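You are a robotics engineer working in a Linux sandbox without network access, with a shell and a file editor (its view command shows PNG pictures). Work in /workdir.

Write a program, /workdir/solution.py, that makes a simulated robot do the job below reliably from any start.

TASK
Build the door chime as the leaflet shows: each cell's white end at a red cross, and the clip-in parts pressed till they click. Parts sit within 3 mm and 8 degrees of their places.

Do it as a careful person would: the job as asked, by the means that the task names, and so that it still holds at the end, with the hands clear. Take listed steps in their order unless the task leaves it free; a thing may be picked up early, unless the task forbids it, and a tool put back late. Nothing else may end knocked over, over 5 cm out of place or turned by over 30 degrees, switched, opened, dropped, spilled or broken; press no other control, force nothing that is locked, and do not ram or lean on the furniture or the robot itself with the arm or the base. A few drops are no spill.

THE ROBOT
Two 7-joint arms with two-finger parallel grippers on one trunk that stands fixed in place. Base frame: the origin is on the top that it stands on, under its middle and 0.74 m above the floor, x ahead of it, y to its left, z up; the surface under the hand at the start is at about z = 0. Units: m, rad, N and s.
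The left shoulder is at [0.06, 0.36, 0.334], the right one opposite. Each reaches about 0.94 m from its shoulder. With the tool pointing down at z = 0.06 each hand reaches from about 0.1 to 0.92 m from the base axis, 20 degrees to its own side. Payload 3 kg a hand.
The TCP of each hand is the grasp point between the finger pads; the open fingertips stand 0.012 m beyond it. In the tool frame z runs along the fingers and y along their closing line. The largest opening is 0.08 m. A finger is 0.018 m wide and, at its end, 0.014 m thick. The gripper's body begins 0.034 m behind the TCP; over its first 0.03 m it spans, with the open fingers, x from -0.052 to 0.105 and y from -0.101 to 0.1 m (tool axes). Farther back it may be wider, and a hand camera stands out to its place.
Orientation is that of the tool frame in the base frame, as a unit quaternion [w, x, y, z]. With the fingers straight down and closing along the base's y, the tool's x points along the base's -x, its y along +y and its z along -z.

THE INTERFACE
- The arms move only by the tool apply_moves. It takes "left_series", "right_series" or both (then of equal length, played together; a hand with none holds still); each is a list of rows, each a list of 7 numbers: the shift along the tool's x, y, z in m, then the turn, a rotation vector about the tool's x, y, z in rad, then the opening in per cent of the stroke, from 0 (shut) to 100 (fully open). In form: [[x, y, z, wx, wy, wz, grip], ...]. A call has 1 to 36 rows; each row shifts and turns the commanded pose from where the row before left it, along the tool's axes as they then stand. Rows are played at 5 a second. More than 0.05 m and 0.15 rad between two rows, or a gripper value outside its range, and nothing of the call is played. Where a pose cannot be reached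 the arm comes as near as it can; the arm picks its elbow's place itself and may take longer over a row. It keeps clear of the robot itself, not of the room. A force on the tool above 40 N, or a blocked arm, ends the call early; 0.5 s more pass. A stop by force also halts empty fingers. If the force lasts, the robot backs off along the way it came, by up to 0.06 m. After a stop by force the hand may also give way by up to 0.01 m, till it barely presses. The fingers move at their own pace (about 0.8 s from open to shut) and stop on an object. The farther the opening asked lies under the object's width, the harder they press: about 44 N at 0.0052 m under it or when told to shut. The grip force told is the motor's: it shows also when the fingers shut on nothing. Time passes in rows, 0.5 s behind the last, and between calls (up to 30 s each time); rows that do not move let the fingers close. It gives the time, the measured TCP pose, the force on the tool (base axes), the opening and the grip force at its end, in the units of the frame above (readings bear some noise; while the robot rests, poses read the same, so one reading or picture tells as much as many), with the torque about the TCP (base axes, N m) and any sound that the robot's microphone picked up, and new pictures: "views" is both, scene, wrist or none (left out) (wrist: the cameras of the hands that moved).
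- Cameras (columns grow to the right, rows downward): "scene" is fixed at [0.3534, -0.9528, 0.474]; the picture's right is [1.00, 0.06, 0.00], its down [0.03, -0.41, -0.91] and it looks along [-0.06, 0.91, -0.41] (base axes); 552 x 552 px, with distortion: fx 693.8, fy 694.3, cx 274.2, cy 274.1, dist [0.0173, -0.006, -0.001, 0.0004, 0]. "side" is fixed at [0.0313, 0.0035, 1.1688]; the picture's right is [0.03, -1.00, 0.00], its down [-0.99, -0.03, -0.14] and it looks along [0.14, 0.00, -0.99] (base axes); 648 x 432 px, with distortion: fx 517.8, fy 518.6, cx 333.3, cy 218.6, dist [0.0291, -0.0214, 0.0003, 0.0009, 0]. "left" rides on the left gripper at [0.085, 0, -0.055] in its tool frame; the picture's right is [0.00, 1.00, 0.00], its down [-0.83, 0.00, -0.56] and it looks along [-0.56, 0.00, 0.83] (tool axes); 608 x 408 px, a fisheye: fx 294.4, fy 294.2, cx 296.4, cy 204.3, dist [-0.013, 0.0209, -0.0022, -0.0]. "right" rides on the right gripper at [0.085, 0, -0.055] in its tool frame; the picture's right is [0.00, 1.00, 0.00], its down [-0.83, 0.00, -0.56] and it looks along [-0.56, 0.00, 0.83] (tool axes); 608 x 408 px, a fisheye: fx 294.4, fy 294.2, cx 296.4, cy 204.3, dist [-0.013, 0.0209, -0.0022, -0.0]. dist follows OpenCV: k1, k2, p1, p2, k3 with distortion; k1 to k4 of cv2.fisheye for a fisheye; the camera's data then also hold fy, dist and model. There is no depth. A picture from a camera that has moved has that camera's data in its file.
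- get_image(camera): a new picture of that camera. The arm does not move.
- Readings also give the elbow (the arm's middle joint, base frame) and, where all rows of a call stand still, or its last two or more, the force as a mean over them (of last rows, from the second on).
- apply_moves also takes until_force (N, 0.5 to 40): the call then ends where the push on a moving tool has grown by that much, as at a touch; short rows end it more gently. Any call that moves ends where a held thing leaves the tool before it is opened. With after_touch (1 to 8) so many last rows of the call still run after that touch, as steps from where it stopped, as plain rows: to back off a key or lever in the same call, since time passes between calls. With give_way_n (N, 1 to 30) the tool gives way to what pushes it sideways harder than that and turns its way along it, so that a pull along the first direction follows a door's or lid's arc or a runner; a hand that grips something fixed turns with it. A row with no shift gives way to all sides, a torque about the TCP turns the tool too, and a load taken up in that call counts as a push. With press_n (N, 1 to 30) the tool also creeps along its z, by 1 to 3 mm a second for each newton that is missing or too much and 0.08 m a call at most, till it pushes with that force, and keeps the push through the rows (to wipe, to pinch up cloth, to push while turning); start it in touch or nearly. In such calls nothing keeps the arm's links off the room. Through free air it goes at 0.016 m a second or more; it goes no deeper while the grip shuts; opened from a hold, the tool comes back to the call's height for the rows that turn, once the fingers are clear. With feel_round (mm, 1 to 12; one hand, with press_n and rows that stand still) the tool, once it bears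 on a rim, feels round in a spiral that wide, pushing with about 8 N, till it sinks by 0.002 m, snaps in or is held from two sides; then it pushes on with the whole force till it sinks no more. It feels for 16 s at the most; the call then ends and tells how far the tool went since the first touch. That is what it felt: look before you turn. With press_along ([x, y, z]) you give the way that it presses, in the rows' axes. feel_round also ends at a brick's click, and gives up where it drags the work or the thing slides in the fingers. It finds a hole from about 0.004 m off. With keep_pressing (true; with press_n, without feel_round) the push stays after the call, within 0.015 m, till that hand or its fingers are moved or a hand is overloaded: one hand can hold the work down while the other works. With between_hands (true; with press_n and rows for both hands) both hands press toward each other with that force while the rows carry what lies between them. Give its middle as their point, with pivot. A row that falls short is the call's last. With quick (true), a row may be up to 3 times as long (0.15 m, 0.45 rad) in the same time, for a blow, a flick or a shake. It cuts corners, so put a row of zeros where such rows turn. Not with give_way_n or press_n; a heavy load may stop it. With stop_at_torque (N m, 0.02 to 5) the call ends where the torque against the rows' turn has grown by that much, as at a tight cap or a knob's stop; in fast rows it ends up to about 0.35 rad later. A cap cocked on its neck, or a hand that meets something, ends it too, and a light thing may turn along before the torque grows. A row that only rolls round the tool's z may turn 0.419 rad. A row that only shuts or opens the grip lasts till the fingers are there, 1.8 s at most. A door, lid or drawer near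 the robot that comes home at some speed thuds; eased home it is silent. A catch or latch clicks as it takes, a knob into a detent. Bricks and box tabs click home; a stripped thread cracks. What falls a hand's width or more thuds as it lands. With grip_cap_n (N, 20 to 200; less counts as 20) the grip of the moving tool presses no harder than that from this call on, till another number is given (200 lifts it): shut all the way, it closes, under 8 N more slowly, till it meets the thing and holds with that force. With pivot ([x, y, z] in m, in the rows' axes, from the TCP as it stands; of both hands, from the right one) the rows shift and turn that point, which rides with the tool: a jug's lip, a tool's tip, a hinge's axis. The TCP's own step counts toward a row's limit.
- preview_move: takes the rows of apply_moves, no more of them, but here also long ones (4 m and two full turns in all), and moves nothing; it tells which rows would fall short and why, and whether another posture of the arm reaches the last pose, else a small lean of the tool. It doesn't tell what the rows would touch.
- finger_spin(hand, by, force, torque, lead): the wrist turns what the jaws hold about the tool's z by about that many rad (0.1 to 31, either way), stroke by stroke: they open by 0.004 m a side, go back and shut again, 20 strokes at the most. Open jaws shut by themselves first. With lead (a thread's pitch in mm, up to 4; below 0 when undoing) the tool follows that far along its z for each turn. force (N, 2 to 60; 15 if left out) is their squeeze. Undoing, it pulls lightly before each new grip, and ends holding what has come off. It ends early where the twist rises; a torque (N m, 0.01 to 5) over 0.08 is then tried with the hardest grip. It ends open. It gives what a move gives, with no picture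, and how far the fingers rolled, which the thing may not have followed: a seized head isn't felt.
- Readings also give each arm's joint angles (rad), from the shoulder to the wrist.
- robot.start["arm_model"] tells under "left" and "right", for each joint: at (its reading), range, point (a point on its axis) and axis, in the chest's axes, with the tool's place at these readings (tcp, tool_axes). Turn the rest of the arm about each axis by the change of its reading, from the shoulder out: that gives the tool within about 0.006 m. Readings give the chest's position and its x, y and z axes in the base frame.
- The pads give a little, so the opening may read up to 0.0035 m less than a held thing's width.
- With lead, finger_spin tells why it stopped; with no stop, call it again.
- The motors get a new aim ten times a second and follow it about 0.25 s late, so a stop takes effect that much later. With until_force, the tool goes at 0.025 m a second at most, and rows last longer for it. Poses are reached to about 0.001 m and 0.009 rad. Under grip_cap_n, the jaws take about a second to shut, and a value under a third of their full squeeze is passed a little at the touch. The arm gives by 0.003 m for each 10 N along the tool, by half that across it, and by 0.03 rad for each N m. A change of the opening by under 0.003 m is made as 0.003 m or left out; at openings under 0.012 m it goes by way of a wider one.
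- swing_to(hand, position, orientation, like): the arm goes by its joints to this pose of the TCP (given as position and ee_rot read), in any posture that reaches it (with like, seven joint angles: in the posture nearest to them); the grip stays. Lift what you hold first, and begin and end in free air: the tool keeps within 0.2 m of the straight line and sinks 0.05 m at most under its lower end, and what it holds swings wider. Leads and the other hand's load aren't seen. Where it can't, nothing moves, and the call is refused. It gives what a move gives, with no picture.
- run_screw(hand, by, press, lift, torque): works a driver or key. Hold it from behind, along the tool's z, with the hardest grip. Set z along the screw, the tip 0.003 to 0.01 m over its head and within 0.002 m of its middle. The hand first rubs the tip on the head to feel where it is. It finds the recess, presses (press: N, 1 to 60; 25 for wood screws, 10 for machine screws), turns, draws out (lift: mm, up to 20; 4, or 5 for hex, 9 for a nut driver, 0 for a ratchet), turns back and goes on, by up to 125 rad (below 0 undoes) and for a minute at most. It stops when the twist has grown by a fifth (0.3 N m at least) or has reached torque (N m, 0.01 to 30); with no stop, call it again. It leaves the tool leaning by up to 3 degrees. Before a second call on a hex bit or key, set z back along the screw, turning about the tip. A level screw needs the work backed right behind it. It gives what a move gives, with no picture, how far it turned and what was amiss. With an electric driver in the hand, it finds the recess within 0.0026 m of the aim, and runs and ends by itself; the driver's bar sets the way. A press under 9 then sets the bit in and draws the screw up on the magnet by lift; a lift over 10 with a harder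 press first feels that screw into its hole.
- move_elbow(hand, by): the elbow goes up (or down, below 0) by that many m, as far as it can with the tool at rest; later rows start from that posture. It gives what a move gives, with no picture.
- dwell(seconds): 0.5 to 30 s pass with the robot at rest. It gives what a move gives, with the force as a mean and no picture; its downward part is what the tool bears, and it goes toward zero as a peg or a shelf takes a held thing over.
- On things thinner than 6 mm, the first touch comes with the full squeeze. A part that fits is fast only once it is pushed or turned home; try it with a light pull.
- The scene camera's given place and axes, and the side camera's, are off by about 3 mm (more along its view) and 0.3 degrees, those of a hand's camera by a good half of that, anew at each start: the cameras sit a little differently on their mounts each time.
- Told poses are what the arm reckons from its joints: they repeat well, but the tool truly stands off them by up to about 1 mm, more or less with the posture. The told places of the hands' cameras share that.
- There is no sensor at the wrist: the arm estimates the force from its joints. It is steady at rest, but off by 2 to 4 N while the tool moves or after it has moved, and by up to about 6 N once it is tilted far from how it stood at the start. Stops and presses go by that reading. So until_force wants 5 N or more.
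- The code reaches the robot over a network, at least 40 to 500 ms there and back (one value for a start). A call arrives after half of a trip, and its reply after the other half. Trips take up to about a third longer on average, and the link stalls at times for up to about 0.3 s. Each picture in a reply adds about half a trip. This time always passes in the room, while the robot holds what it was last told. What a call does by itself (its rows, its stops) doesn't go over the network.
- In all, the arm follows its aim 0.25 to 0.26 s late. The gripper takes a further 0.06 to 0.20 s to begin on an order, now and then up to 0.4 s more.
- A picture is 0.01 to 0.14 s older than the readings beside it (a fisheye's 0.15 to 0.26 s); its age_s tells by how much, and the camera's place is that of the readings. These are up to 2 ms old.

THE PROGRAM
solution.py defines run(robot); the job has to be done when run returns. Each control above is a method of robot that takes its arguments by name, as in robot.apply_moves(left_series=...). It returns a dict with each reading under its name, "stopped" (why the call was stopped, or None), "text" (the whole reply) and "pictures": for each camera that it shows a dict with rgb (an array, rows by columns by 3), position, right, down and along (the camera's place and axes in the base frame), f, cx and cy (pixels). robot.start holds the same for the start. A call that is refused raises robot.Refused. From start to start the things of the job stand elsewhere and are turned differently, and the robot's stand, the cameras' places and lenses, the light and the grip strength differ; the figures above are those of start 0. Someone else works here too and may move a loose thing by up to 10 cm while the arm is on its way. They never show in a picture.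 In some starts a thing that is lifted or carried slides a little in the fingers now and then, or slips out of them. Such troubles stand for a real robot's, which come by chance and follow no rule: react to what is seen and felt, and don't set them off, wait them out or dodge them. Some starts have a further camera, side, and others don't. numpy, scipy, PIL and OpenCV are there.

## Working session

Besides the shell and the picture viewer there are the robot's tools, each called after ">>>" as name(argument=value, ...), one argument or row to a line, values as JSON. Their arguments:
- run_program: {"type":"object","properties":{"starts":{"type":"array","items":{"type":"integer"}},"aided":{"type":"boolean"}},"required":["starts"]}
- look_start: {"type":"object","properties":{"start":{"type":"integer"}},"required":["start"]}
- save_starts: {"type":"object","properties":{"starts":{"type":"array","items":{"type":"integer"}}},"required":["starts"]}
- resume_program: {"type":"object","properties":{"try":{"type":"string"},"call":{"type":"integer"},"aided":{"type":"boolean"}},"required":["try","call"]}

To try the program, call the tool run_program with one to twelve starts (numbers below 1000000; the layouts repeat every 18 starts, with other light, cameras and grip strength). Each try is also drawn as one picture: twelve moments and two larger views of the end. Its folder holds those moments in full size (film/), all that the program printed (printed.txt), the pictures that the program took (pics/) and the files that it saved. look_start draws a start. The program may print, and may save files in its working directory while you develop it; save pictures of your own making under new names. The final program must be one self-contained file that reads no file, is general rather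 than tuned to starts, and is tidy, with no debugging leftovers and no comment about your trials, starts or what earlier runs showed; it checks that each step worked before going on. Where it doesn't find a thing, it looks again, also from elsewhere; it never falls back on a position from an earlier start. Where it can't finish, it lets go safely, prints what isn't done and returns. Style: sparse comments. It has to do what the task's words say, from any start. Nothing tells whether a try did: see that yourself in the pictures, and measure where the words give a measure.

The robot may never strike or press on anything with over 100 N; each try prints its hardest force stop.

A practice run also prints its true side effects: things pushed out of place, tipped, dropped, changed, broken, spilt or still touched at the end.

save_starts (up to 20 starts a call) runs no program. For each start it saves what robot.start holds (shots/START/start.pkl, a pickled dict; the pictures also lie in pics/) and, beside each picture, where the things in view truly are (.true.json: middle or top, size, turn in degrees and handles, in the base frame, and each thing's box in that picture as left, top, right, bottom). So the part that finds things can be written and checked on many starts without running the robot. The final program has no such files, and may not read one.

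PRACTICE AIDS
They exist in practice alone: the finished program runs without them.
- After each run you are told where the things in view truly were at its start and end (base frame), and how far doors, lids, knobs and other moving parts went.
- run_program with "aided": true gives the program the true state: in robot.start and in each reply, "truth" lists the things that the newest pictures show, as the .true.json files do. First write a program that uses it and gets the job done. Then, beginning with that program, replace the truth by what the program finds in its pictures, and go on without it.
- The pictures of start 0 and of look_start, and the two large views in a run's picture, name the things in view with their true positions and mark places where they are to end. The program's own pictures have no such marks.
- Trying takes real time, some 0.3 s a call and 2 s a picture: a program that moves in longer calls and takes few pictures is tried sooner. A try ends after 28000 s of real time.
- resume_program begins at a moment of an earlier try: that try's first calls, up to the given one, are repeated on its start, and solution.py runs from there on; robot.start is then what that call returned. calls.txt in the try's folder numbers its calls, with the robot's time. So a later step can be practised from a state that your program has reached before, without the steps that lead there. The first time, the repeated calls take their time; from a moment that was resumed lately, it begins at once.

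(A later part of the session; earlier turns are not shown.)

```bash
cd /workdir && cat src/g_grips.py src/i_plan.py
```

```text
# ---------------------------------------------------------------- ways to hold a part

AXES = [sign * axis for axis in np.eye(3) for sign in (1, -1)]
PAD = np.stack(np.meshgrid(np.linspace(-8, 8, 7), 0, np.linspace(-4, 11.5, 11)), -1).reshape(-1, 3) * MM
SKEWS = sorted(itertools.product((0, 20, -20, -28, 35, -35, 44, 52), (0, 15, -15, 30, -30, 37, -37), (0, 9, -9, 18, -18)),
               key=lambda skew: np.abs(skew) @ (0.3, 1, 2.5))


def squared(kind, pose, across):
    """What becomes of the tool's pose in a part's frame when the pads shut and turn the part square to themselves."""
    squaring = Rotation.align_vectors([across], [pose[:3, 1]])[0].as_matrix()
    offset = squaring @ (pose[:3, 3] - kind.centre)
    return frame(kind.centre + offset - across * (offset @ across), squaring @ pose[:3, :3])


class Grip:
    """A pose of the tool in a part's frame, the part's axis between the pads, its width there, and how far to open for it."""

    def __init__(self, kind, pose, across, opening):
        self.pose, self.across, self.shut = pose, across, squared(kind, pose, across)
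        self.width, self.opening = 2 * kind.body @ np.abs(across), min(opening, 0.08)


def up_axis(pose):
    return max(AXES, key=lambda axis: pose[2, :3] @ axis)


def tool_axes(closing, back):
    return np.c_[np.cross(back, closing), closing, -back]


def best_hold(kind, across, axes, ups, play):
    """The grip with these tool axes that has the most pad on the part and keeps the hand off the table under each up axis."""
    half, slant = kind.body @ np.abs(across), across @ axes[:, 1]
    width = 2 * half / slant + 0.018 * abs(across @ axes[:, 0]) + 0.008 * abs(across @ axes[:, 2])
    steps = np.stack(np.meshgrid(np.arange(-14, 15, 1.5), 0, np.arange(-30, 5)), -1).reshape(-1, 3) * MM @ axes.T
    steps -= np.outer((steps + 0.008 * axes[:, 2]) @ across / slant, axes[:, 1])
    hand = hand_boxes(min(width + play, 0.08))
    for up in ups:
        steps = steps[(kind.centre + steps) @ up + hand.lowest(axes.T @ up).min() > (kind.shape.corners @ up).min() + 1.8 * MM]
    pads = steps[:, None] + PAD @ axes.T
    faces = np.array([pads + ((side * half - pads @ across) / slant)[..., None] * axes[:, 1] for side in (1, -1)])
    overlap = np.all(np.abs(faces) <= kind.body + 1e-6, (0, 3)).mean(1)
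    own = Boxes.around(kind.shape.bounds)
    for index in np.argsort(4 * np.linalg.norm(steps, axis=1) - overlap):
        if overlap[index] < 0.2 or width > 0.074:
            break
        pose = frame(kind.centre + steps[index], axes)
        if hand_boxes(width + 6 * MM).carried(pose[None]).gaps(own).min() > 1.4 * MM:
            return Grip(kind, pose, across, width + play)
    return None


@functools.cache
def turning_grips(kind, up, new_up):
    """Grips that pick a part up with one axis up and put it down with another; the tool leans between the two."""
    up, new_up = np.array(up), np.array(new_up)
    grips = [best_hold(kind, across, tool_axes(across, np.cos(lean) * up + np.sin(lean) * new_up), (up, new_up), 0.012)
             for lean in np.radians([35, 55, 45]) for across in AXES if abs(up @ new_up) + abs(across @ up) + abs(across @ new_up) < 0.5]
    return [grip for grip in grips if grip]


@functools.cache
def shifting_grips(kind, up, skew):
    """Grips that only move a part; skew: the tool's lean, and how far it is turned and tipped against the part's sides."""
    up, (lean, turn, tip) = np.array(up), np.radians(skew)
    grips = [best_hold(kind, across, rot(turn * up) @ rot(tip * np.cross(across, up)) @ rot(lean * across) @ tool_axes(across, up), (up,), 0.009)
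             for across in AXES if abs(across @ up) < 0.5]
    return [grip for grip in grips if grip]


def table_grips(kind, up, new_up):
    if up @ new_up < 0.5:
        return turning_grips(kind, tuple(up), tuple(new_up))
    return (grip for skew in SKEWS for grip in shifting_grips(kind, tuple(up), skew))


@functools.cache
def turns_needed(kind, up, limit=2):
    """How many quarter turns stand a part up; 9 if there is no way."""
    if up[2] > 0.5:
        return 0
    if limit == 0 or not any(rest @ twin[:3, :3] @ up > 0.5 for rest in kind.rests for twin in kind.twins):
        return 9
    return min([1 + turns_needed(kind, tuple(axis), limit - 1) for axis in AXES if turning_grips(kind, up, tuple(axis))] + [9])


def edge_grips(kind, pose):
    """Grips on the long edges of a bar that lies flat, near one end; the fingertips go well past it, or down to the table."""
    for aside, across in itertools.product((0.062, 0.073, kind.body[0] - 0.009), (EZ, -EZ)):
        tips = frame(kind.centre, tool_axes(across, EY)) @ frame(aside * EX)
        depth = np.clip((pose @ tips)[2, 3] + 0.8 * MM, 2.3 * MM, 6 * MM)
        yield Grip(kind, tips @ frame((depth - FINGERTIP) * EZ), across, 0.04)


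@functools.cache
def seat_grips(kind):
    """Grips from straight above for putting a part in. A bar is taken so that the camera sees its near end."""
    across, width = np.eye(3)[kind.seat_axis], 2 * kind.body[kind.seat_axis]
    asides = (0, 3 * MM, -3 * MM) if kind is MOUNT else (kind.body[0] - 0.075,) if kind in BARS else (0,)
    return [Grip(kind, frame(kind.seat_height * EZ, tool_axes(sign * across, EZ)) @ frame(aside * EX), sign * across, width + 0.012)
            for aside in asides for sign in (1, -1)]


# ---------------------------------------------------------------- planning a part's way to its place

RISE = 0.05
YAWS = np.arange(0, 360, 30) * DEG


class Move:
    """One pick and one put: the arm, its grip, and the part's pose afterwards (seat: that pose on the plate)."""

    def __init__(self, arm, grip, pose, seat=None):
        self.arm, self.grip, self.pose, self.seat = arm, grip, pose, seat


class Planner:
    """Finds moves for a part. shunned: (arm, tool pose) pairs that are not to be used; easy: in easy postures only."""

    def __init__(self, bench, part, shunned=(), easy=False):
        self.bench, self.part, self.kind, self.shunned, self.easy = bench, part, part.kind, shunned, easy
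        self.rooms = {arm: bench.room(arm, part, planning=True) for arm in bench.arms}
        self.reached, self.planned, self.last_moves = {}, {}, []
        self.spots = bench.spots(self.rooms[bench.arms[0]], part.centre)

    def reaches(self, arm, tool, opening, margin=1.5 * MM, easy=True):
        room, hand = self.rooms[arm], hand_boxes(opening)
        key = (arm.side, tool.round(4).tobytes(), opening)
        if hand.carried(tool[None]).gaps(room.detail).min() < margin:
            return False
        if any(arm is other and np.dot(gap(tool, pose), (1, 0.05)) < 0.01 for other, pose in self.shunned):
            return False
        if key not in self.reached:
            self.reached[key] = (len(self.reached) < (400 if self.easy else 1500) and len(entries(room, tool, RISE, hand, easy=easy and self.easy)) > 0
                                 and (way_out(tool)[2] == 1 or self.bench.allows(arm, tool)))
        return self.reached[key]

    def seatings(self, place):
        """The ways to hold the part in its seat; where the hand has no room for that, it goes in a little tipped."""
        plate = self.bench.plate
        for tips in ((0,), (6, -6, 9, -9)):
            moves = [Move(arm, grip, plate @ seat, seat) for tip in tips for grip in seat_grips(self.kind)
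                     for arm in self.bench.arms_for(plate[:3, 3])
                     for seat in [place @ twin @ frame(axes=rot(tip * DEG * EX)) for twin in self.kind.twins]
                     if self.reaches(arm, shifted(plate @ seat @ grip.pose, self.kind.let_go * EZ), grip.width + 4 * MM, 0.5 * MM, False)]
            if moves:
                break
        return moves

    def first_move(self, pose, spare):
        """spare: how many moves may come before the seating."""
        key = (pose.round(4).tobytes(), spare)
        if key not in self.planned:
            upright = pose[2, 2] > (0.8 if self.kind in BARS else 0.95)
            last = (move for move in self.last_moves if upright and self.reaches(move.arm, pose @ move.grip.pose, move.grip.opening))
            ups = [up for up in sorted(AXES, key=lambda up: turns_needed(self.kind, tuple(up))) if turns_needed(self.kind, tuple(up)) < spare]
            staged = (move for up in ups for move in self.stagings(pose, up) if self.first_move(move.pose, spare - 1))
            self.planned[key] = next(itertools.chain(last, staged), None)
        return self.planned[key]

    def stagings(self, pose, new_up):
        """Moves to a free spot on the table that leave the part with that axis up."""
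        picks = ((arm, grip) for grip in table_grips(self.kind, up_axis(pose), new_up) for arm in self.bench.arms_for(pose[:3, 3])
                 if self.reaches(arm, pose @ grip.pose, grip.opening))
        for arm, grip in itertools.islice(picks, 3):
            for target in self.puts(arm, pose @ grip.pose, grip.shut, grip.opening, new_up):
                yield Move(arm, grip, target)

    def puts(self, arm, tool, hold, opening, up):
        """Poses on the table at which the arm can put the part down; hold: the tool's pose in the part's frame."""
        for spot in sorted(self.spots, key=lambda spot: arm.strain(spot) > 0.25):
            for target in sorted([self.kind.resting(up, yaw, spot) for yaw in YAWS], key=lambda target: gap(tool, target @ hold)[1]):
                if self.reaches(arm, target @ hold, opening, 8 * MM):
                    yield target

    def toward(self, place):
        """The first of the fewest moves that stand the part up and bring it to that place on the plate, or None."""
        self.last_moves = self.seatings(place)
        least = turns_needed(self.kind, tuple(up_axis(self.part.pose)))
        spares = range(least, min(least + 3, 5)) if self.last_moves else ()
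        return next(filter(None, (self.first_move(self.part.pose, spare) for spare in spares)), None)

    def aside(self):
        """A move that only takes the part out of the way, or None."""
        return next(self.stagings(self.part.pose, up_axis(self.part.pose)), None)
```

```bash
cd /workdir && cat src/f_move.py src/e_room.py
```

```text
# ---------------------------------------------------------------- moving an arm

BERTH = 0.028
HOME = np.array([0, -0.45, 0, -2.35, 0, 1.9, 0])


class Trouble(Exception):
    """A step did not go as planned."""


def line(start, end, step=0.015, turn=0.07, extra_roll=0.0, bulge=(0, 0, 0), ease=False):
    """Poses from start (left out) to end; the roll about the tool's z may go the long way round."""
    *_, z, w = Rotation.from_matrix(start[:3, :3].T @ end[:3, :3]).as_quat(canonical=True)
    roll = 2 * np.arctan2(z, w) + extra_roll
    lean = Rotation.from_matrix(start[:3, :3].T @ end[:3, :3] @ rot(-roll * EZ)).as_rotvec()
    shift = end[:3, 3] - start[:3, 3]
    length = max((np.linalg.norm(shift) + 4 * np.linalg.norm(bulge)) / step, np.hypot(np.linalg.norm(lean), roll) / turn)
    count = int(length * (1.6 if ease else 1)) + 1
    shares = np.arange(1, count + 1) / count
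    if ease:
        shares = (1 - np.cos(np.pi * shares)) / 2
    poses = np.tile(np.eye(4), (count, 1, 1))
    poses[:, :3, :3] = start[:3, :3] @ rot(np.outer(shares, lean)) @ rot(np.outer(shares, roll * EZ))
    poses[:, :3, 3] = start[:3, 3] + np.outer(shares, shift) + np.outer(4 * shares * (1 - shares), bulge)
    return poses


def trace(room, starts, poses, hand, jump=0.3):
    """Follows the poses from each posture, as the robot's controller does; tells how many poses each one gets through."""
    chain, angles, path = room.chain, starts, []
    for pose in poses:
        angles = chain.follow(angles, pose)
        path.append(angles)
    path = np.stack(path, 1)
    slack = np.minimum(room.slack, chain.slack(starts) - 0.01)[:, None]
    least = np.minimum(0, room.arm_gaps(starts, hand) - MM)[:, None].repeat(len(poses), 1)
    fine = (chain.slack(path) > slack) & (np.abs(np.diff(path, axis=1, prepend=starts[:, None])).max(2) < jump)
    fine = np.logical_and.accumulate(fine, 1)
    if fine.any():
        fine[fine] = np.all(room.arm_gaps(path[fine], hand) > least[fine], 1)
    return path, np.logical_and.accumulate(fine, 1).sum(1)


def way_clear(room, start, way, length, boxes):
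    """Poses along that way, as far as the boxes touch nothing and end no more hemmed in than they began."""
    poses = line(start, shifted(start, length * way))
    first, *gaps = room.tool_gaps(np.concatenate([start[None], poses]), boxes)
    gaps = np.array(gaps[:np.argmin(np.r_[gaps, -1] > min(0, first - MM))])
    return poses[:np.max(np.flatnonzero(gaps > min(0.025, first - MM)), initial=-1) + 1]


def entries(room, goal, rise, hand, near=HOME, easy=False, every=3):
    """Postures in the open from which the arm can go to the rise above the goal, and straight down to it.

    easy: only such as are neither twisted nor close to the robot itself, and only if there are several."""
    chain = room.chain
    angles = chain.postures(goal)
    angles = angles[(chain.slack(angles) > room.slack + 0.04) & ~(easy & (twist(angles) > 0))]
    if not len(angles) or (easy and hand.carried(goal[None]).gaps(TRUNK).min() < BERTH + 5 * MM):
        return []
    hover = shifted(goal, rise * EZ)
    upward = line(goal, hover)
    if room.tool_gaps(upward, hand).min() <= 0:
        return []
    poses = np.concatenate([upward, way_clear(room, hover, way_out(hover), 0.09, hand)])
    gaps = room.arm_gaps(angles, hand)
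    costs = (np.abs(angles - near) + np.abs(angles - HOME) * [1, 0, 2, 0, 1, 0, 0.3]).sum(1)
    costs -= 8 * np.minimum(chain.slack(angles), 0.3) + 80 * np.minimum(gaps, (0.04, 0.06)).sum(1)
    roomy = np.all(gaps > (6 * MM, BERTH), 1) & (twist(angles) <= 0)
    for chosen in [roomy, ~roomy & (gaps.min(1) > 0)][:2 - easy]:
        starts = angles[chosen][np.argsort(costs[chosen])[::every]]
        if len(starts):
            paths, counts = trace(room, starts, poses, hand, 0.15)
            enough = max(len(upward), counts.max() - 2)
            ends = [path[count - 1] for path, count in zip(paths, counts) if count >= enough and not (easy and twist(path[count - 1]) > 0)]
            if len(ends) > easy:
                return ends
    return []


def joint_route(room, start, goals, hand, load, random, direct=True):
    """Postures to swing through, found by growing trees from both ends."""
    chain, goals = room.chain, goals[::len(goals) // 6 + 1]
    ends = np.array([start, goals[0]])
    gaps = np.r_[room.tool_gaps(chain.links(ends)[:, 7], load).min(), room.arm_gaps(ends, hand).min(0)]
    margin, *least = np.min([(0.03, 0.01, BERTH + 0.01), 0.8 * gaps, gaps - 2 * MM], 0)

    def free(first, second):
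        path = np.linspace(first, second, int(np.abs(second - first).max() / 0.05) + 2)
        return np.all(room.arm_gaps(path, hand) > least) and room.tool_gaps(chain.links(path)[:, 7], load).min() > margin

    for goal in goals[:3 * direct]:
        if free(start, goal):
            return [goal]
    trees = [[[start]], [[goal] for goal in goals]]
    for attempt in range(1000):
        side = attempt % 2
        branch = trees[side][int(random.random() ** 2 * len(trees[side]))]
        aim = np.where(random.random(7) < 0.5, HOME, trees[1 - side][0][0]) + random.normal(0, 0.4, 7)
        share = random.uniform(0, 0.7, 7) * (1 if attempt < 60 else random.uniform(0.1, 1))
        via = np.clip(branch[-1] + share * (aim - branch[-1]), chain.low + 0.1, chain.high - 0.1)
        if not free(branch[-1], via):
            continue
        trees[side].append(branch + [via])
        for other in sorted(trees[1 - side], key=lambda other: np.abs(other[-1] - via).max())[:2]:
            if free(via, other[-1]):
                route = branch + [via] + other[::-1]
                return (route[::-1] if side else route)[1:]
    return None


class Arm:
    """One arm: its readings, its camera, and moves that keep clear of a room."""

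    def __init__(self, robot, side):
        self.robot, self.side = robot, side
        self.chain = Chain(side, robot.start["arm_model"][side])
        self.mount = CAMERA
        self.parking = np.array([0.9 if side == "left" else -0.9, -0.45, 0, -2.2, 0, 1.75, 0])
        self.opening, self.held, self.clicked = 0.08, None, False
        self.random = np.random.default_rng(0)
        self.take(robot.start)

    def take(self, reply):
        def reading(name):
            return np.array(reply[f"{self.side}_{name}"], float)
        self.pose = frame(reading("position"), Rotation.from_quat(np.roll(reading("ee_rot"), -1)).as_matrix())
        self.angles, self.width = self.chain.angles(reading("joint angles")), float(reading("width"))
        heard = str(reply.get("heard"))
        self.clicked = (self.clicked or "snap" in heard or "click" in heard) and "pop" not in heard
        return reply

    def parked(self):
        return gap(self.pose, self.chain.links(self.parking)[7])[0] < 0.03

    def strain(self, places):
        return np.abs(np.linalg.norm(places[..., :2] - self.chain.base[:2, 3], axis=-1) - 0.43)

    def boxes(self):
        """The hand, and the hand with what it holds."""
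        hand = hand_boxes(max(self.width, self.opening))
        return hand, hand + Boxes.around(self.held.kind.shape.bounds, self.held.in_hand) if self.held else hand

    def series(self, poses):
        """The rows that take the tool through the poses."""
        grip = float(np.clip(self.opening / 0.08, 0, 1)) * 100
        steps = [step_between(np.eye(4), inverse(last) @ pose) for last, pose in zip([self.pose, *poses], poses)]
        return [[*step.round(6).tolist(), grip] for step in steps]

    def play(self, poses, look=False, **options):
        """Takes the tool through the poses, and stops where the robot stops it; look: with a picture at the end."""
        rows = self.series(list(poses) + look * [poses[-1]])
        for first in range(0, len(rows), 36):
            views = "wrist" if look and first + 36 >= len(rows) else "none"
            try:
                reply = self.take(self.robot.apply_moves(**{f"{self.side}_series": rows[first:first + 36]}, views=views, **options))
            except self.robot.Refused as refusal:
                raise Trouble(f"the {self.side} arm cannot make that move: {refusal}") from None
            if reply["stopped"]:
                break
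        return reply

    def glide(self, poses, look=False, **options):
        reply = self.play(poses, look, **options)
        if reply["stopped"]:
            raise Trouble(f"the {self.side} arm stopped: {reply['stopped']}")
        return self.view(reply) if look else None

    def view(self, reply):
        return View(reply["pictures"][self.side], self.pose, self.width, self.mount)

    def rise(self, height, opening=None, look=False):
        """Goes straight up, after the fingers have gone to that opening."""
        poses = list(line(self.pose, shifted(self.pose, height * EZ), 0.03, ease=True))
        if opening is not None:
            self.opening, poses = opening, [self.pose] + poses
        return self.glide(poses, look)

    def leave(self, opening):
        """Opens the fingers and draws them back along themselves."""
        self.opening = opening
        self.glide([self.pose, *line(self.pose, self.pose @ frame(-0.09 * EZ), 0.03, ease=True)])

    def draw_back(self):
        """Goes up and then toward the shoulder, away from whatever stands at the back of the table."""
        high = shifted(self.pose, max(0.36 - self.pose[2, 3], 0) * EZ)
        inward = (self.chain.base[:3, 3] - high[:3, 3]) * [1, 1, 0]
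        back = shifted(high, inward * np.clip((0.46 - high[0, 3]) / inward[0], 0, 1))
        self.glide([*line(self.pose, high, 0.03), *line(high, back, 0.04)])

    def swing(self, angles, stride=0.9):
        for posture in np.linspace(self.angles, angles, int(np.abs(angles - self.angles).max() / stride) + 2)[1:]:
            tool = self.chain.links(posture)[7]
            try:
                reply = self.take(self.robot.swing_to(
                    hand=self.side, position=tool[:3, 3].tolist(), like=self.chain.readings(posture),
                    orientation=np.roll(Rotation.from_matrix(tool[:3, :3]).as_quat(), 1).tolist()))
            except self.robot.Refused as refusal:
                note('   refused', self.side, self.angles.round(2).tolist(), posture.round(2).tolist(), refusal)
                return stride > 0.3 and self.swing(angles, stride / 2)
            if reply["stopped"]:
                raise Trouble(f"the {self.side} arm stopped: {reply['stopped']}")
        return True

    def preview(self, poses):
        """What the robot itself says about going through the poses."""
        try:
            return self.robot.preview_move(**{f"{self.side}_series": self.series(poses)})["text"]
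        except self.robot.Refused as refusal:
            return str(refusal)

    def straight_way(self, room, hover, goal):
        """Poses that lead to the hover without a change of posture, and leave the way down to the goal open."""
        hand, load = self.boxes()
        margin = min(0.015, 0.8 * room.tool_gaps(np.array([self.pose, hover]), load).min())
        outward = unit(((self.pose[:3, 3] + hover[:3, 3]) / 2 - self.chain.base[:3, 3]) * [1, 1, 0])
        for step, up, out in ((0.045, 0, 0), (0.02, 0, 0), (0.045, 0.04, 0), (0.045, 0.1, 0.04), (0.045, 0.05, 0.12)):
            for extra_roll in (0, 2 * np.pi, -2 * np.pi):
                poses = line(self.pose, hover, step, 3.1 * step, extra_roll, up * EZ + out * outward, ease=True)
                if len(poses) > 68 or room.tool_gaps(poses, load).min() <= margin:
                    continue
                whole = np.concatenate([poses, line(hover, goal)])
                (path,), (count,) = trace(room, self.angles[None], whole, hand)
                if count < len(whole) or (twist(path).max() > 0.2 and gap(self.pose, hover)[0] > 0.11):
                    continue
                poses = poses[::-2][::-1]
                near_base = min(way_out(pose)[2] for pose in whole) < 1 or room.arm_gaps(path, hand)[:, 1].min() < BERTH
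                if not near_base or "fall short" not in self.preview([*poses, goal]):
                    return poses
                note('   preview', self.preview([*poses, goal]))
        return None

    def back_off(self, room, length, way=EZ):
        """Goes that way as far as there is room, up to the length."""
        hand, load = self.boxes()
        poses = way_clear(room, self.pose, way, length, load)
        count = trace(room, self.angles[None], poses, hand)[1][0] if len(poses) > 1 else 0
        if count > 1:
            self.glide(line(self.pose, poses[count - 1], 0.03, ease=True))

    def swing_clear(self, room, goals):
        """Gets the tool into the open and swings to one of the postures; where the robot refuses that, by another route."""
        for level in (0.19, 0.3, 0.4, 0.4) if goals else ():
            if way_out(self.pose)[2] < 1:
                self.back_off(room, 0.1, way_out(self.pose))
            self.back_off(room, np.clip(level - self.pose[2, 3], 0, 0.15))
            route = joint_route(room, self.angles, goals, *self.boxes(), self.random, direct=level < 0.4)
            if route and all(self.swing(posture) for posture in route):
                return
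        raise Trouble(f"no way for the {self.side} arm")

    def travel(self, room, goal, rise=0.0):
        """Goes to a pose the rise above the goal, in a posture from which the goal can be reached; gives the view there."""
        hover = shifted(goal, rise * EZ)
        for attempt in range(4):
            way = self.straight_way(room, hover, goal)
            if way is None:
                postures = entries(room, goal, rise, self.boxes()[0], self.angles, every=1)
                self.swing_clear(room, postures[attempt * len(postures) // 4:])
                way = self.straight_way(room, hover, goal)
            if way is not None:
                view = self.glide(way, look=True, quick=True)
                if np.dot(gap(self.pose, hover), (1, 0.2)) < 0.012:
                    return view
        raise Trouble(f"no way for the {self.side} arm")

    def lower(self, goal, force=7.0, slowly=0.0):
        """Goes over the goal and down to it, the last stretch slowly, unless it meets something."""
        height = self.pose[2, 3] - goal[2, 3]
        over, low = (shifted(goal, min(rest, height) * EZ) for rest in (max(height - 0.01, slowly), slowly))
        stretches = [(self.pose, over, 0.005), (over, low, 0.005), (low, goal, 0.0017)]
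        poses = [pose for start, end, step in stretches if max(gap(start, end)) > 1e-5 for pose in line(start, end, step, 0.03)]
        reply = self.play(poses or [goal], until_force=force)
        if self.held and "left the tool" in str(reply["stopped"]):
            raise Trouble(f"the {self.held.kind.name} has slipped out of the fingers")


# ---------------------------------------------------------------- keeping clear of things

class Boxes:
    """Oriented boxes: their centres, their axes (as rows) and their half sizes."""

    def __init__(self, centres, axes, halves):
        self.centres, self.axes, self.halves = centres, axes, halves

    @staticmethod
    def around(bounds, pose=np.eye(4), margin=0.0):
        bounds = np.array(bounds, float).reshape(-1, 2, 3)
        return Boxes(apply(pose, bounds.mean(1)), np.tile(pose[:3, :3].T, (len(bounds), 1, 1)), np.ptp(bounds, axis=1) / 2 + margin)

    def __add__(self, other):
        return Boxes(np.r_[self.centres, other.centres], np.r_[self.axes, other.axes], np.r_[self.halves, other.halves])

    def __getitem__(self, which):
        return Boxes(self.centres[which], self.axes[which], self.halves[which])

    def carried(self, poses):
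        """The boxes at each of the poses, one set after the other."""
        turns = poses[:, :3, :3].transpose(0, 2, 1)
        return Boxes((self.centres @ turns + poses[:, None, :3, 3]).reshape(-1, 3),
                     (self.axes @ turns[:, None]).reshape(-1, 3, 3), np.tile(self.halves, (len(poses), 1)))

    def distances(self, points):
        local = points @ self.axes.reshape(-1, 3).T - np.einsum("mij,mj->mi", self.axes, self.centres).ravel()
        return np.linalg.norm(np.maximum(np.abs(local).reshape(len(points), -1, 3) - self.halves, 0), axis=-1)

    def lowest(self, up=EZ):
        return self.centres @ up - np.sum(np.abs(self.axes @ up) * self.halves, 1)

    def gaps(self, other):
        """For each box, a lower bound on its distance from the other boxes, up to 4 cm."""
        gaps = np.full(len(self.centres), 0.04)
        near = other.distances(self.centres) - np.linalg.norm(self.halves, axis=1)[:, None] < 0.04
        mine, theirs = np.nonzero(near)
        a, b = self[mine], other[theirs]
        axes = np.concatenate([a.axes, b.axes, unit(np.cross(a.axes[:, :, None], b.axes[:, None]) + 1e-6).reshape(-1, 9, 3)], 1)
        reach = sum(np.abs(axes @ boxes.axes.transpose(0, 2, 1)) @ boxes.halves[..., None] for boxes in (a, b))
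        np.minimum.at(gaps, mine, (np.abs(axes @ (b.centres - a.centres)[..., None]) - reach).max(1)[:, 0])
        return gaps


@functools.lru_cache(64)
def hand_boxes(opening):
    half = opening / 2 / MM
    bounds = [((-30, -104, -105), (30, 104, -34)), ((-52, -18, -82), (0, 18, -44)),
              ((0, -20, -88), (75, 20, -55)), ((70, -22, -85), (99, 22, -49))]
    for side in (1, -1):
        for width, inner, outer, back, tip in ((9, 0, 14.2, 4, 12.3), (9.5, 0, 17, -3, 4), (11, 0, 22, -13, -3), (12, 3, 29, -34, -13)):
            bounds.append(((-width, side * (half + inner), back), (width, side * (half + outer), tip)))
    return Boxes.around(np.array(bounds) * MM)


# The arm as spheres: link (from the shoulder out), place on that link, radius.
SPHERES = np.array([
    (0, 0, -80, 0, 62), (0, 0, -30, 0, 62), (0, 0, 0, -120, 62), (0, 0, 0, -170, 62),
    (1, 0, 0, 30, 62), (1, 0, 0, 80, 62), (1, 0, -120, 0, 62), (1, 0, -170, 0, 62),
    (2, 0, 0, -60, 55), (2, 0, 0, -100, 62), (2, 80, 60, 0, 57), (2, 80, 20, 0, 57),
    (3, 0, 0, 20, 57), (3, 0, 0, 60, 57), (3, -80, 95, 0, 62), (3, -80, 60, 0, 57),
    (4, 0, 0, -220, 62), (4, 0, 50, -180, 52), (4, 0, 80, -130, 38), (4, 0, 88, -70, 38), (4, 0, 35, 0, 58), (4, 0, 75, 0, 58),
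    (5, 0, 0, 0, 60), (5, 85, 30, 0, 52), (5, 85, -10, 0, 52), (6, 0, 0, 75, 48), (6, 42, 42, 80, 28), (6, 42, -42, 80, 28)])
SPHERE_LINKS, RADII = SPHERES[:, 0], SPHERES[:, 4] * MM


def column(place, radius, height):
    spoke = Boxes.around([((-radius, -0.414 * radius, 0), (radius, 0.414 * radius, height))])
    return spoke.carried(np.array([frame(place, yawed(yaw)) for yaw in np.radians([0, 45, 90, 135])]))


TRUNK = Boxes.around([((-0.15, -0.028, 0.084), (0.066, 0.028, 0.1)), ((-0.025, -0.025, 0), (0.025, 0.025, 1.2))]
                     + [((-0.1, y - 0.095, 0), (0.075, y + 0.095, 0.06)) for y in (0.36, -0.36)])
TRUNK = sum([column((0.06, y, 0), *size) for y in (0.36, -0.36) for size in ((0.078, 0.06), (0.066, 0.14))], TRUNK + column((0, 0, 0), 0.047, 0.07))


def spheres(links):
    links = links[:, SPHERE_LINKS]
    return np.einsum("nsij,sj->nsi", links[..., :3, :3], SPHERES[:, 1:4] * MM) + links[..., :3, 3]


def way_out(pose):
    """The way in which a tool gets into the open: up, or away from an arm's base where it is close to one."""
    away = min((pose[:3, 3] - (0.06, y, pose[2, 3]) for y in (0.36, -0.36)), key=np.linalg.norm)
    return unit(unit(away) + 0.4 * EZ) if np.linalg.norm(away) < 0.23 and pose[2, 3] < 0.25 else EZ


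class Room:
    """What one arm has to keep clear of: small things in detail and in bulk, large things, and the other arm.

    A plan keeps more in hand than the move needs: slack at the joints' ends, and spare room round the links."""

    def __init__(self, chain, detail, bulk, large, other_links, planning):
        self.chain, self.other = chain, spheres(other_links[None])[0]
        self.slack, self.spare = (0.07, 0.01) if planning else (0.035, 0.006)
        large = large + TRUNK + hand_boxes(0.08)[:4].carried(other_links[None, 7])
        large = Boxes(large.centres, large.axes, large.halves + 5 * MM)
        self.detail, self.bulk = detail + large, bulk + large

    def tool_gaps(self, tools, boxes):
        boxes = boxes.carried(tools)
        return np.minimum(boxes.gaps(self.detail), boxes.lowest()).reshape(len(tools), -1).min(1)

    def arm_gaps(self, angles, hand):
        """For each posture, the spare room between the links and things, and between the arm and the robot itself."""
        links = self.chain.links(angles)
        centres, count = spheres(links), len(angles)
        outer, inner = SPHERE_LINKS >= 2, SPHERE_LINKS <= 1
        moving = centres[:, outer]
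        things = np.minimum(self.bulk.distances(moving.reshape(-1, 3)).min(1).reshape(count, -1), moving[..., 2]) - RADII[outer]
        other = np.linalg.norm(centres[:, 4:, None] - self.other, axis=-1) - RADII[4:, None] - RADII - 0.01
        own = np.linalg.norm(centres[:, -10:, None] - centres[:, None, inner], axis=-1) - RADII[-10:, None] - RADII[inner]
        around = np.concatenate([centres[:, inner], np.broadcast_to(self.other, centres.shape)], 1)
        local = (around - links[:, None, 7, :3, 3]) @ links[:, 7, :3, :3]
        tool = hand.distances(local.reshape(-1, 3)).min(1).reshape(count, -1) - np.r_[RADII[inner], RADII]
        robot = np.min([gaps.reshape(count, -1).min(1) for gaps in (other, own, tool)], 0)
        return np.c_[things.min(1), robot] - self.spare
```

```bash
cd /workdir && export OMP_NUM_THREADS=1 && python - <<'E'
from ed import sub
sub('h_bench.py',"""        things = [(shape, pose, 0.0) for shape, pose in self.built()]
""","""        other = self.other(arm)
        things = [(shape, pose, 0.0) for shape, pose in self.built()]
        things += [(other.held.kind.shape, other.pose @ other.held.in_hand, 3 * MM)] if other.held else []
""")
sub('h_bench.py',"""        other = self.other(arm)
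        return Room(""","""        return Room(""")
sub('j_work.py',"""        raise Trouble(f"no way to bring the {part.kind.name} to its place")""","""        part.checked = False
        raise Trouble(f"no way to bring the {part.kind.name} to its place")""")
s=open('fake.py').read()
s=s.replace("""        S=r.S
        for kind,seat in S.STEPS:
            if kind is p.kind:""","""        S=r.S
        if p.kind in S.BARS and pose[2,2]<0: pose=pose@S.frame(2*p.kind.centre,S.rot(np.pi*S.EX))
        for kind,seat in S.STEPS:
            if kind is p.kind:""")
open('fake.py','w').write(s)
E
cat fk.sh; ./build.sh exp/log.py; ONLY="[8,9,10,11,12,13]" ./fk.sh /tmp/o1.txt "4 b 0" "16 b 2" "1 b 1" "7 b 4"; cat /tmp/o1.txt
```

```text
#!/bin/bash
# fk.sh OUT "args1" "args2" ... : runs the stand-in, two at a time
out=$1; shift; cd /workdir; printf '%s\n' "$@" | xargs -P ${J:-2} -I{} sh -c 'python -u fake.py {} 2>&1 | sed "s/^/[{}] /"' > $out
2219 solution.py
[16 b 2] the right arm stopped: the held thing left the tool; trying again
[16 b 2] the left arm stopped: the held thing left the tool; trying again
[16 b 2] The door chime is built.
[16 b 2] RESULT 16 b 2 seated 6 clock 652 real 89 {'preview': 4, 'again': 2, 'FALL': 2, '[v': 72}
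[4 b 0] the left arm stopped: the held thing left the tool; trying again
[4 b 0] the long tone bar is not where it was; trying again
[4 b 0] the left arm stopped: the held thing left the tool; trying again
[4 b 0] The door chime is built.
[4 b 0] RESULT 4 b 0 seated 6 clock 577 real 91 {'preview': 5, 'again': 3, 'FALL': 2, '[v': 68}
[1 b 1] the left arm stopped: the held thing left the tool; trying again
[1 b 1] the left arm stopped: the held thing left the tool; trying again
[1 b 1] The door chime is built.
[1 b 1] RESULT 1 b 1 seated 6 clock 700 real 93 {'preview': 2, 'again': 2, 'JOINT LIMIT': 2, 'FALL': 2, '[v': 70}
[7 b 4] the right arm stopped: the held thing left the tool; trying again
[7 b 4] the left arm stopped: the held thing left the tool; trying again
[7 b 4] The door chime is built.
[7 b 4] RESULT 7 b 4 seated 6 clock 683 real 91 {'again': 2, 'FALL': 2, '[v': 70}
```

```bash
cd /workdir && cat exp/log.py; cat exp/e11.py; cat mksub.py
```

```text
import pickle, time, os
np.set_printoptions(precision=2, suppress=True, linewidth=200)
_log = open('log.txt', 'w', buffering=1); _clock = [0.0]; _count = [0]; _t0 = time.time(); B = [None]
def _show(a):
    if isinstance(a, np.ndarray) and a.shape == (6,): return '[%s mm | %s deg]' % (' '.join('%.1f' % v for v in a[:3] * 1e3), ' '.join('%.1f' % v for v in a[3:] / DEG))
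    if isinstance(a, np.ndarray) and a.shape == (3,): return '(%s)' % ' '.join('%.0f' % v for v in a) if np.abs(a).sum() == 1 else '(%s mm)' % ' '.join('%.1f' % v for v in a * 1e3)
    if isinstance(a, (float, np.floating)): return '%.3g' % a
    if isinstance(a, tuple): return '<' + ' '.join(map(_show, a)) + '>'
    return str(a)
def note(*a):
    print('%6.1f' % _clock[0], *map(_show, a), file=_log)
_print = print
def print(*a, **k):
    _print(*a, **k)
    if 'file' not in k: note('PRINT', *a)
_snap = Arm.view
def _view(self, reply):
    view = _snap(self, reply); b = B[0]
    if not os.environ.get('NOSAVE'):
      with open('v%03d.pkl' % _count[0], 'wb') as f:
        pickle.dump(dict(image=view.image.clip(0, 255).astype(np.uint8), focal=view.focal, centre=view.centre, dist=view.dist, tool=view.tool, tcp=self.pose, angles=self.angles, mount=view.mount, width=self.width, side=self.side,
                         held=self.held and (self.held.kind.name, self.held.in_hand), plate=b.plate, loose=[(p.kind.name, p.pose) for p in b.loose], seated=[(k.name, s) for k, s in b.seated], leaflet=b.leaflet), f)
    note('  [v%03d] %s real %.0f cpu %.0f' % (_count[0], self.side, time.time() - _t0, time.process_time())); _count[0] += 1
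    return view
Arm.view = _view
_take = Arm.take
def _taken(self, reply):
    _clock[0] = reply['clock']
    if reply.get('stopped') or reply.get('heard'):
        note('   stop:', reply.get('stopped'), '| heard:', reply.get('heard'), '| F', np.array(reply[self.side + '_ft_force']).round(1).tolist(), 'z %.1f w %.1f' % (reply[self.side + '_position'][2] * 1e3, reply[self.side + '_width'] * 1e3))
    return _take(self, reply)
Arm.take = _taken
_init = Bench.__init__
def _made(self, robot):
    B[0] = self; _init(self, robot)
Bench.__init__ = _made
def _logged(cls, name):
    inner = getattr(cls, name)
    def outer(self, *a, **k):
        t = time.process_time()
        try:
            result = inner(self, *a, **k)
        except Trouble as trouble:
            note('    !', name, 'raised', trouble); raise
        if time.process_time() - t > 3 and cls is Planner or name in ('swing',): note('    .', name, getattr(self, 'side', ''), 'cpu', time.process_time() - t, result is not False)
        return result
    setattr(cls, name, outer)
for _c, _n in ((Arm, 'swing_clear'), (Arm, 'travel'), (Planner, 'toward'), (Scout, 'look'), (Scout, 'search'), (Builder, 'set_down')): _logged(_c, _n)
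_sc = Arm.swing_clear
def _swing_clear(self, room, goals):
    state = dict(side=self.side, angles=self.angles, pose=self.pose, room=room, goals=goals, boxes=self.boxes())
    try:
        return _sc(self, room, goals)
    except Trouble:
        state['room'] = dict(detail=vars(room.detail), bulk=vars(room.bulk), other=room.other); state['boxes'] = [vars(b) for b in state['boxes']]
        pickle.dump(state, open('noway%04d.pkl' % _clock[0], 'wb')); note('    noway goals', len(goals), self.angles.round(2).tolist(), self.pose[:3, 3]); raise
Arm.swing_clear = _swing_clear


TRUTH = {}
_take2 = Arm.take
def _taken2(self, reply):
    for t in reply.get('truth') or []:
        if 'tone bar' in t['name']: TRUTH[t['name']] = t
    return _take2(self, reply)
Arm.take = _taken2

def drop(b, kind, height, aside, over=None):
    part = [p for p in b.loose if p.kind is kind][0]; place = [p for k, p in STEPS if k is kind][0]
    b.inspect(part); move = b.plan(part, place, []); arm = move.arm
    rise = Arm.rise; Arm.rise = lambda a, h, *x, **k: rise(a, height, *x, **k)
    b.pick(arm, part, move.grip, True); Arm.rise = rise
    if over is not None: b.go(arm, shifted(arm.pose, (over - arm.pose[:3, 3]) * [1, 1, 0]))
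    elif aside: arm.glide(line(arm.pose, arm.pose @ frame((0, aside, 0), rot(0.1 * EZ))))
    arm.opening = 0.012; arm.play([arm.pose] * 2); b.last_seen[kind] = arm.pose[:3, 3] * [1, 1, 0]; arm.held = None
    note('DROPPED', kind.name, height, aside, arm.pose[:3, 3]); arm.rise(0.05)
    return place

def recover(b, kind, place):
    with contextlib.suppress(Trouble):
        b.look_again(b.last_seen[kind])
    t = TRUTH[kind.name]; note('TRUTH', t)
    found = [p for p in b.loose if p.kind is kind]; note('found', [(p.centre, up_axis(p.pose)) for p in found])
    c = np.array(t['centre'])
    for stances in (WIDE[1:], CLOSE[1:]):
        b.look(c, stances)
    if not found or np.linalg.norm(found[0].centre - c) > 0.02:
        b.loose = [p for p in b.loose if p.kind is not kind]
        lo, hi = t['foot_top_z']
        if hi - lo > 0.02: return note('not flat')
        part = Part(kind, kind.resting(EY, t['yaw'] * DEG, c, c[2] - 1.5 * MM), ON_TABLE if hi < 0.005 else ASKEW); b.loose.append(part)
    else:
        part = found[0]
    before = part.pose
    try:
        b.inspect(part)
    except Trouble as trouble:
        note('inspect failed', trouble); b.loose.append(part); part.checked = True
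    note('inspected', part.centre, step_between(before, part.pose))
    if part.on_edge: return
    b.locate = lambda view, part: Builder.locate(b, view, part) or True
    for _ in range(2):
        part.setbacks += 1
        try:
            move = b.hand_over(part, place)
            note('HANDED'); arm = move.arm
            home = RACK[kind] @ inverse(part.in_hand)
            b.go(arm, shifted(b.plate @ frame((0, 0, 0.12)) @ move.seat @ inverse(part.in_hand), np.zeros(3)))
            note('TRUTH', TRUTH[kind.name], 'believed', apply(arm.pose @ part.in_hand, kind.centre), (arm.pose @ part.in_hand)[:3, 0])
            part.pose, part.sigma = RACK[kind], ON_TABLE
            b.set_down(arm)
            break
        except Trouble as trouble:
            note('FAILED', trouble)
            with contextlib.suppress(Trouble): b.free_hands()
            if part not in b.loose: break
    del b.locate

RACK = {}
def run(robot):
    key = round(robot.start['left_position'][0], 4); PICKS = {KEYS}
    chosen = PICKS[min(PICKS, key=lambda k: abs(k - key))]
    b = Builder(robot); b.survey()
    for p in b.loose: RACK[p.kind] = p.pose
    for job in chosen:
        try:
            if job[0] == 'steps':
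                for i in job[1]: b.install(*STEPS[i])
            elif job[0] == 'nudge':
                for i in job[2]: b.install(*STEPS[i])
                insert = b.insert
                def off(arm, move):
                    arm.held.in_hand = shifted(arm.held.in_hand, job[3] * EX); return insert(arm, move)
                b.insert = off; b.install(*STEPS[job[1]]); del b.insert
            else:
                kind = STEPS[job[0]][0]
                over = {'plate': b.plate[:3, 3], 'spot': b.spots(b.room(b.arms[0]), b.plate[:3, 3])[0]}.get(job[2])
                recover(b, kind, drop(b, kind, job[1], job[2] if over is None else 0, over))
        except Trouble as trouble:
            print('gave up', job, trouble)
            with contextlib.suppress(Trouble): b.free_hands()
    b.withdraw()
import sys,pickle,json,subprocess
picks=eval(sys.argv[1]); keys={round(float(pickle.load(open(f'shots/{s}/start.pkl','rb'))['left_position'][0]),4):v for s,v in picks.items()}
open('/tmp/sub.py','w').write(open(sys.argv[2] if len(sys.argv)>2 else 'exp/sub.py').read().replace('{KEYS}',repr(keys)))
subprocess.run(['./build.sh','exp/log.py','/tmp/sub.py']); print(keys)
```

```bash
cd /workdir && export OMP_NUM_THREADS=1 && cat fb2.py | head -40; timeout 500 python fb2.py 2>&1 | cut -c1-200 | tail -40
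```

```text
from fb import *
def rep(kind,p,c,yaw):
    ctr=apply(p,kind.centre); z=apply(p,kind.shape.corners)[:,2]
    return '%s yaw %.1f pitch %.1f roll %.0f z %.0f..%.0f'%(((ctr-c)/MM).round(1),(np.degrees(np.arctan2(p[1,0],p[0,0]))-yaw+90)%180-90,np.degrees(np.arcsin(p[2,0])),np.degrees(np.arctan2(p[2,1],p[2,2])),z.min()/MM,z.max()/MM)
if __name__=='__main__':
  for s,ns,kind,c,yaw,tilt in CASES:
    c=np.array(c)*MM; vs=[loadv(f'runs/021_start{s}/v{n:03d}.pkl') for n in ns]; v=vs[0]; sc=scene(v,kind)
    chart=Chart(frame((c[0]+.02,c[1]-.02,0.02)),0.18,1.5*MM)
    (p,q),half=max([(strip([v],kind,chart,np.arange(0,180,2),sc,half=half),half) for half in (1,12)],key=lambda o:o[0][1])
    print(s,kind.name,tilt,half,round(q,2))
    sight=p[:3,3]-v.pose[:3,3]
    for h in (3,15,27,40):
        top=frame(p[:3,3]+sight*(h*MM-0.02)/sight[2],p[:3,:3])
        pose=top@frame(-2*kind.centre) if half==1 else top@frame(axes=rot(np.pi/2*EX))@frame(-kind.centre-1.5*MM*EY)
        if half==1 and h<20: continue
        t=time.process_time()
        S_=Sighting(kind,pose,[Patch(w,kind,apply(pose,kind.centre),sc) for w in vs],sc,ASKEW)
        print('    ',h,'q %.2f m %.2f w %.0f'%(S_.quality,S_.match,S_.worth*1e6),rep(kind,S_.pose,c,yaw),round(time.process_time()-t,1),flush=True)
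4 short tone bar 90 12 0.52
     3 q 0.59 m 0.29 w 5101 [-0.4 -0.4 -3. ] yaw 0.2 pitch 0.7 roll 80 z -6..4 0.1
     15 q 0.49 m 0.27 w 4072 [-0.5 -0.2 -1.8] yaw 0.2 pitch 0.1 roll 101 z -4..4 0.1
     27 q 0.91 m 0.26 w 632 [-0.6  2.8 -8.4] yaw 0.3 pitch 1.3 roll 94 z -11..-2 0.1
     40 q 0.27 m 0.16 w 2061 [-5.6 -8.5 29.2] yaw 0.5 pitch 2.7 roll 117 z 20..42 0.1
1 long tone bar 0 1 0.95
     27 q 0.85 m 0.25 w 1078 [-0.   0.2 -1.2] yaw 0.1 pitch 0.5 roll -1 z 4..32 0.1
     40 q 0.72 m 0.25 w 961 [-0.   0.2 -0.6] yaw 0.0 pitch 0.5 roll -1 z 4..32 0.1
1 short tone bar 90 12 0.76
     3 q 0.94 m 0.29 w 7235 [ 0.3 -0.  -3.3] yaw 0.6 pitch 0.2 roll 87 z 11..16 0.2
     15 q 0.69 m 0.29 w 5647 [ 0.3 -0.  -3.1] yaw 0.6 pitch 0.2 roll 90 z 12..16 0.2
     27 q 0.68 m 0.28 w 5039 [ 0.2 -0.  -3. ] yaw 0.6 pitch 0.2 roll 90 z 12..16 0.1
     40 q 0.57 m 0.28 w 4160 [ 0.2 -0.  -2.8] yaw 0.6 pitch 0.2 roll 91 z 12..16 0.1
7 long tone bar 0 1 0.9
     27 q 0.67 m 0.21 w 801 [ 1.3 -0.1 -2.6] yaw 0.2 pitch 1.1 roll -7 z -5..25 0.1
     40 q 0.61 m 0.19 w 677 [ 1.2 -5.   7.5] yaw 0.2 pitch -3.8 roll -7 z 1..40 0.1
7 short tone bar 0 1 0.34
     27 q 0.98 m 0.07 w 235 [ -0.9 -10.4 -11.2] yaw -0.6 pitch -1.7 roll 1 z -2..29 0.3
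     40 q 0.43 m 0.01 w 34 [ -2.  -13.4  -1. ] yaw -0.5 pitch -1.2 roll 6 z 9..39 0.2
10 long tone bar 6 1 0.99
     27 q 0.68 m 0.19 w 1330 [0.2 0.2 0.7] yaw -0.3 pitch -2.7 roll 0 z 7..42 0.1
     40 q 0.78 m 0.18 w 1351 [-0.7 -1.1  4.3] yaw -0.6 pitch -3.9 roll 2 z 8..48 0.1
10 short tone bar 88 12 0.67
     3 q 0.64 m 0.28 w 5378 [ 0.6 -0.2 -0.9] yaw 0.0 pitch -6.5 roll 86 z -1..23 0.1
     15 q 0.64 m 0.27 w 4836 [ 0.6 -0.2 -0.9] yaw 0.0 pitch -6.5 roll 86 z -1..23 0.1
     27 q 0.64 m 0.27 w 4338 [ 0.6 -0.2 -0.8] yaw 0.0 pitch -6.5 roll 86 z -1..23 0.1
     40 q 0.86 m 0.26 w 4369 [-0.5 -2.4  0.3] yaw -0.0 pitch -4.7 roll 99 z 2..23 0.1
16 long tone bar 90 12 0.9
     3 q 0.89 m 0.09 w 2544 [ 0.6 -0.9 -1.7] yaw -0.4 pitch 0.4 roll 88 z 13..18 0.1
     15 q 0.89 m 0.09 w 2298 [ 0.6 -0.8 -1.5] yaw -0.4 pitch 0.4 roll 88 z 13..18 0.1
     27 q 0.90 m 0.09 w 2070 [ 0.6 -0.8 -1.4] yaw -0.4 pitch 0.4 roll 89 z 13..18 0.1
     40 q 0.90 m 0.09 w 1848 [ 0.6 -0.7 -1.2] yaw -0.4 pitch 0.4 roll 89 z 13..18 0.1
16 short tone bar 0 1 0.89
     27 q 0.66 m 0.05 w 436 [ 0.7 -0.1 -1.2] yaw 0.1 pitch 0.9 roll -2 z 3..32 0.1
     40 q 0.65 m 0.04 w 352 [ 0.6 -0.1 -0.9] yaw 0.1 pitch 0.9 roll -2 z 4..32 0.1
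10 short tone bar 0 1 0.91
     27 q 0.57 m 0.06 w 442 [-0.9 -0.3  2.4] yaw -0.2 pitch 0.8 roll -3 z 7..36 0.1
     40 q 0.61 m 0.05 w 387 [-1.4  2.4  3.8] yaw -1.3 pitch -1.9 roll -3 z 7..39 0.1
```

```bash
cd /workdir && export OMP_NUM_THREADS=1 && cat > x.py <<'E'
from fb2 import *
S.note=lambda *a: None
for s,ns,kind,c,yaw,tilt in CASES:
    c=np.array(c)*MM; vs=[loadv(f'runs/021_start{s}/v{n:03d}.pkl') for n in ns]; sc=scene(vs[0],kind)
    for views in (vs[:1],vs[-2:]):
        f=S.find_fallen_bar(views,kind,c+(0.03,-0.03,0),sc)
        print(s,kind.name,tilt,len(views),f and rep(kind,f[0],c,yaw),flush=True)
E
timeout 550 python x.py 2>&1 | cut -c1-160
```

```text
4 short tone bar 90 1 [-3.8  0.6 11.8] yaw -1.3 pitch -9.0 roll 101 z -3..31
4 short tone bar 90 2 [-0.5  0.  -1.2] yaw 0.2 pitch 0.2 roll 100 z -3..5
1 long tone bar 0 1 [-0.  1. -7.] yaw 0.0 pitch 0.0 roll 0 z -1..25
1 long tone bar 0 2 [ 0.2  1.5 -6.5] yaw -0.1 pitch 0.0 roll 0 z -1..26
1 short tone bar 90 1 [-0.7  0.2  0.7] yaw 0.4 pitch -2.3 roll 94 z 12..24
1 short tone bar 90 2 [ 0.2  0.1 -1.8] yaw 0.7 pitch 0.9 roll 92 z 12..18
7 long tone bar 0 1 [-0.  0. -1.] yaw 0.2 pitch 0.0 roll 0 z -1..25
7 long tone bar 0 2 [ 0.5 -1.  -0.5] yaw 0.2 pitch 0.0 roll 0 z -1..25
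7 short tone bar 0 1 [ -0.5 -12.5 -13. ] yaw 0.0 pitch 0.0 roll 0 z -1..25
7 short tone bar 0 2 [ -1.  -18.5 -12.4] yaw -0.4 pitch -0.7 roll 0 z -1..27
10 long tone bar 6 1 [  1.5  -1.  -12. ] yaw 0.0 pitch 0.0 roll 0 z -1..25
10 long tone bar 6 2 [ 0.3  0.8 -6.6] yaw -0.7 pitch -4.8 roll 0 z -4..39
10 short tone bar 88 1 [ 0.4 -0.1  2.9] yaw -0.1 pitch -8.2 roll 96 z -0..30
10 short tone bar 88 2 [ 0.5 -0.3 -1.3] yaw 0.0 pitch -6.3 roll 86 z -1..22
16 long tone bar 90 1 [-0.4  0.2  0.8] yaw -0.9 pitch -0.9 roll 89 z 15..21
16 long tone bar 90 2 [ 0.7 -0.7 -1.3] yaw -0.3 pitch 0.3 roll 88 z 13..18
16 short tone bar 0 1 [ 2.5  1.5 -7. ] yaw 0.0 pitch 0.0 roll 0 z -1..25
16 short tone bar 0 2 [ 1.1  0.4 -2.3] yaw 0.1 pitch 0.5 roll 0 z 3..30
10 short tone bar 0 1 [ 2.5  2.5 -7. ] yaw -0.5 pitch 0.0 roll 0 z -1..25
10 short tone bar 0 2 [-2.4 -2.2  4.4] yaw -0.2 pitch 1.2 roll 0 z 9..38
```

```bash
cd /workdir && df -h . /tmp | cat; du -sh runs /tmp/fk; rm -rf /tmp/fk/*/v*.pkl; rm -rf src_bak6; cp -r src src_bak6; ./build.sh exp/log.py; python -c "import ast;ast.parse(open('solution.py').read())"
```

```text
Filesystem      Size  Used Avail Use% Mounted on
/dev/vda        252G  3.7G   78G   5% /
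/dev/vda        252G  3.7G   78G   5% /
1.2G	runs
796M	/tmp/fk
2219 solution.py
```

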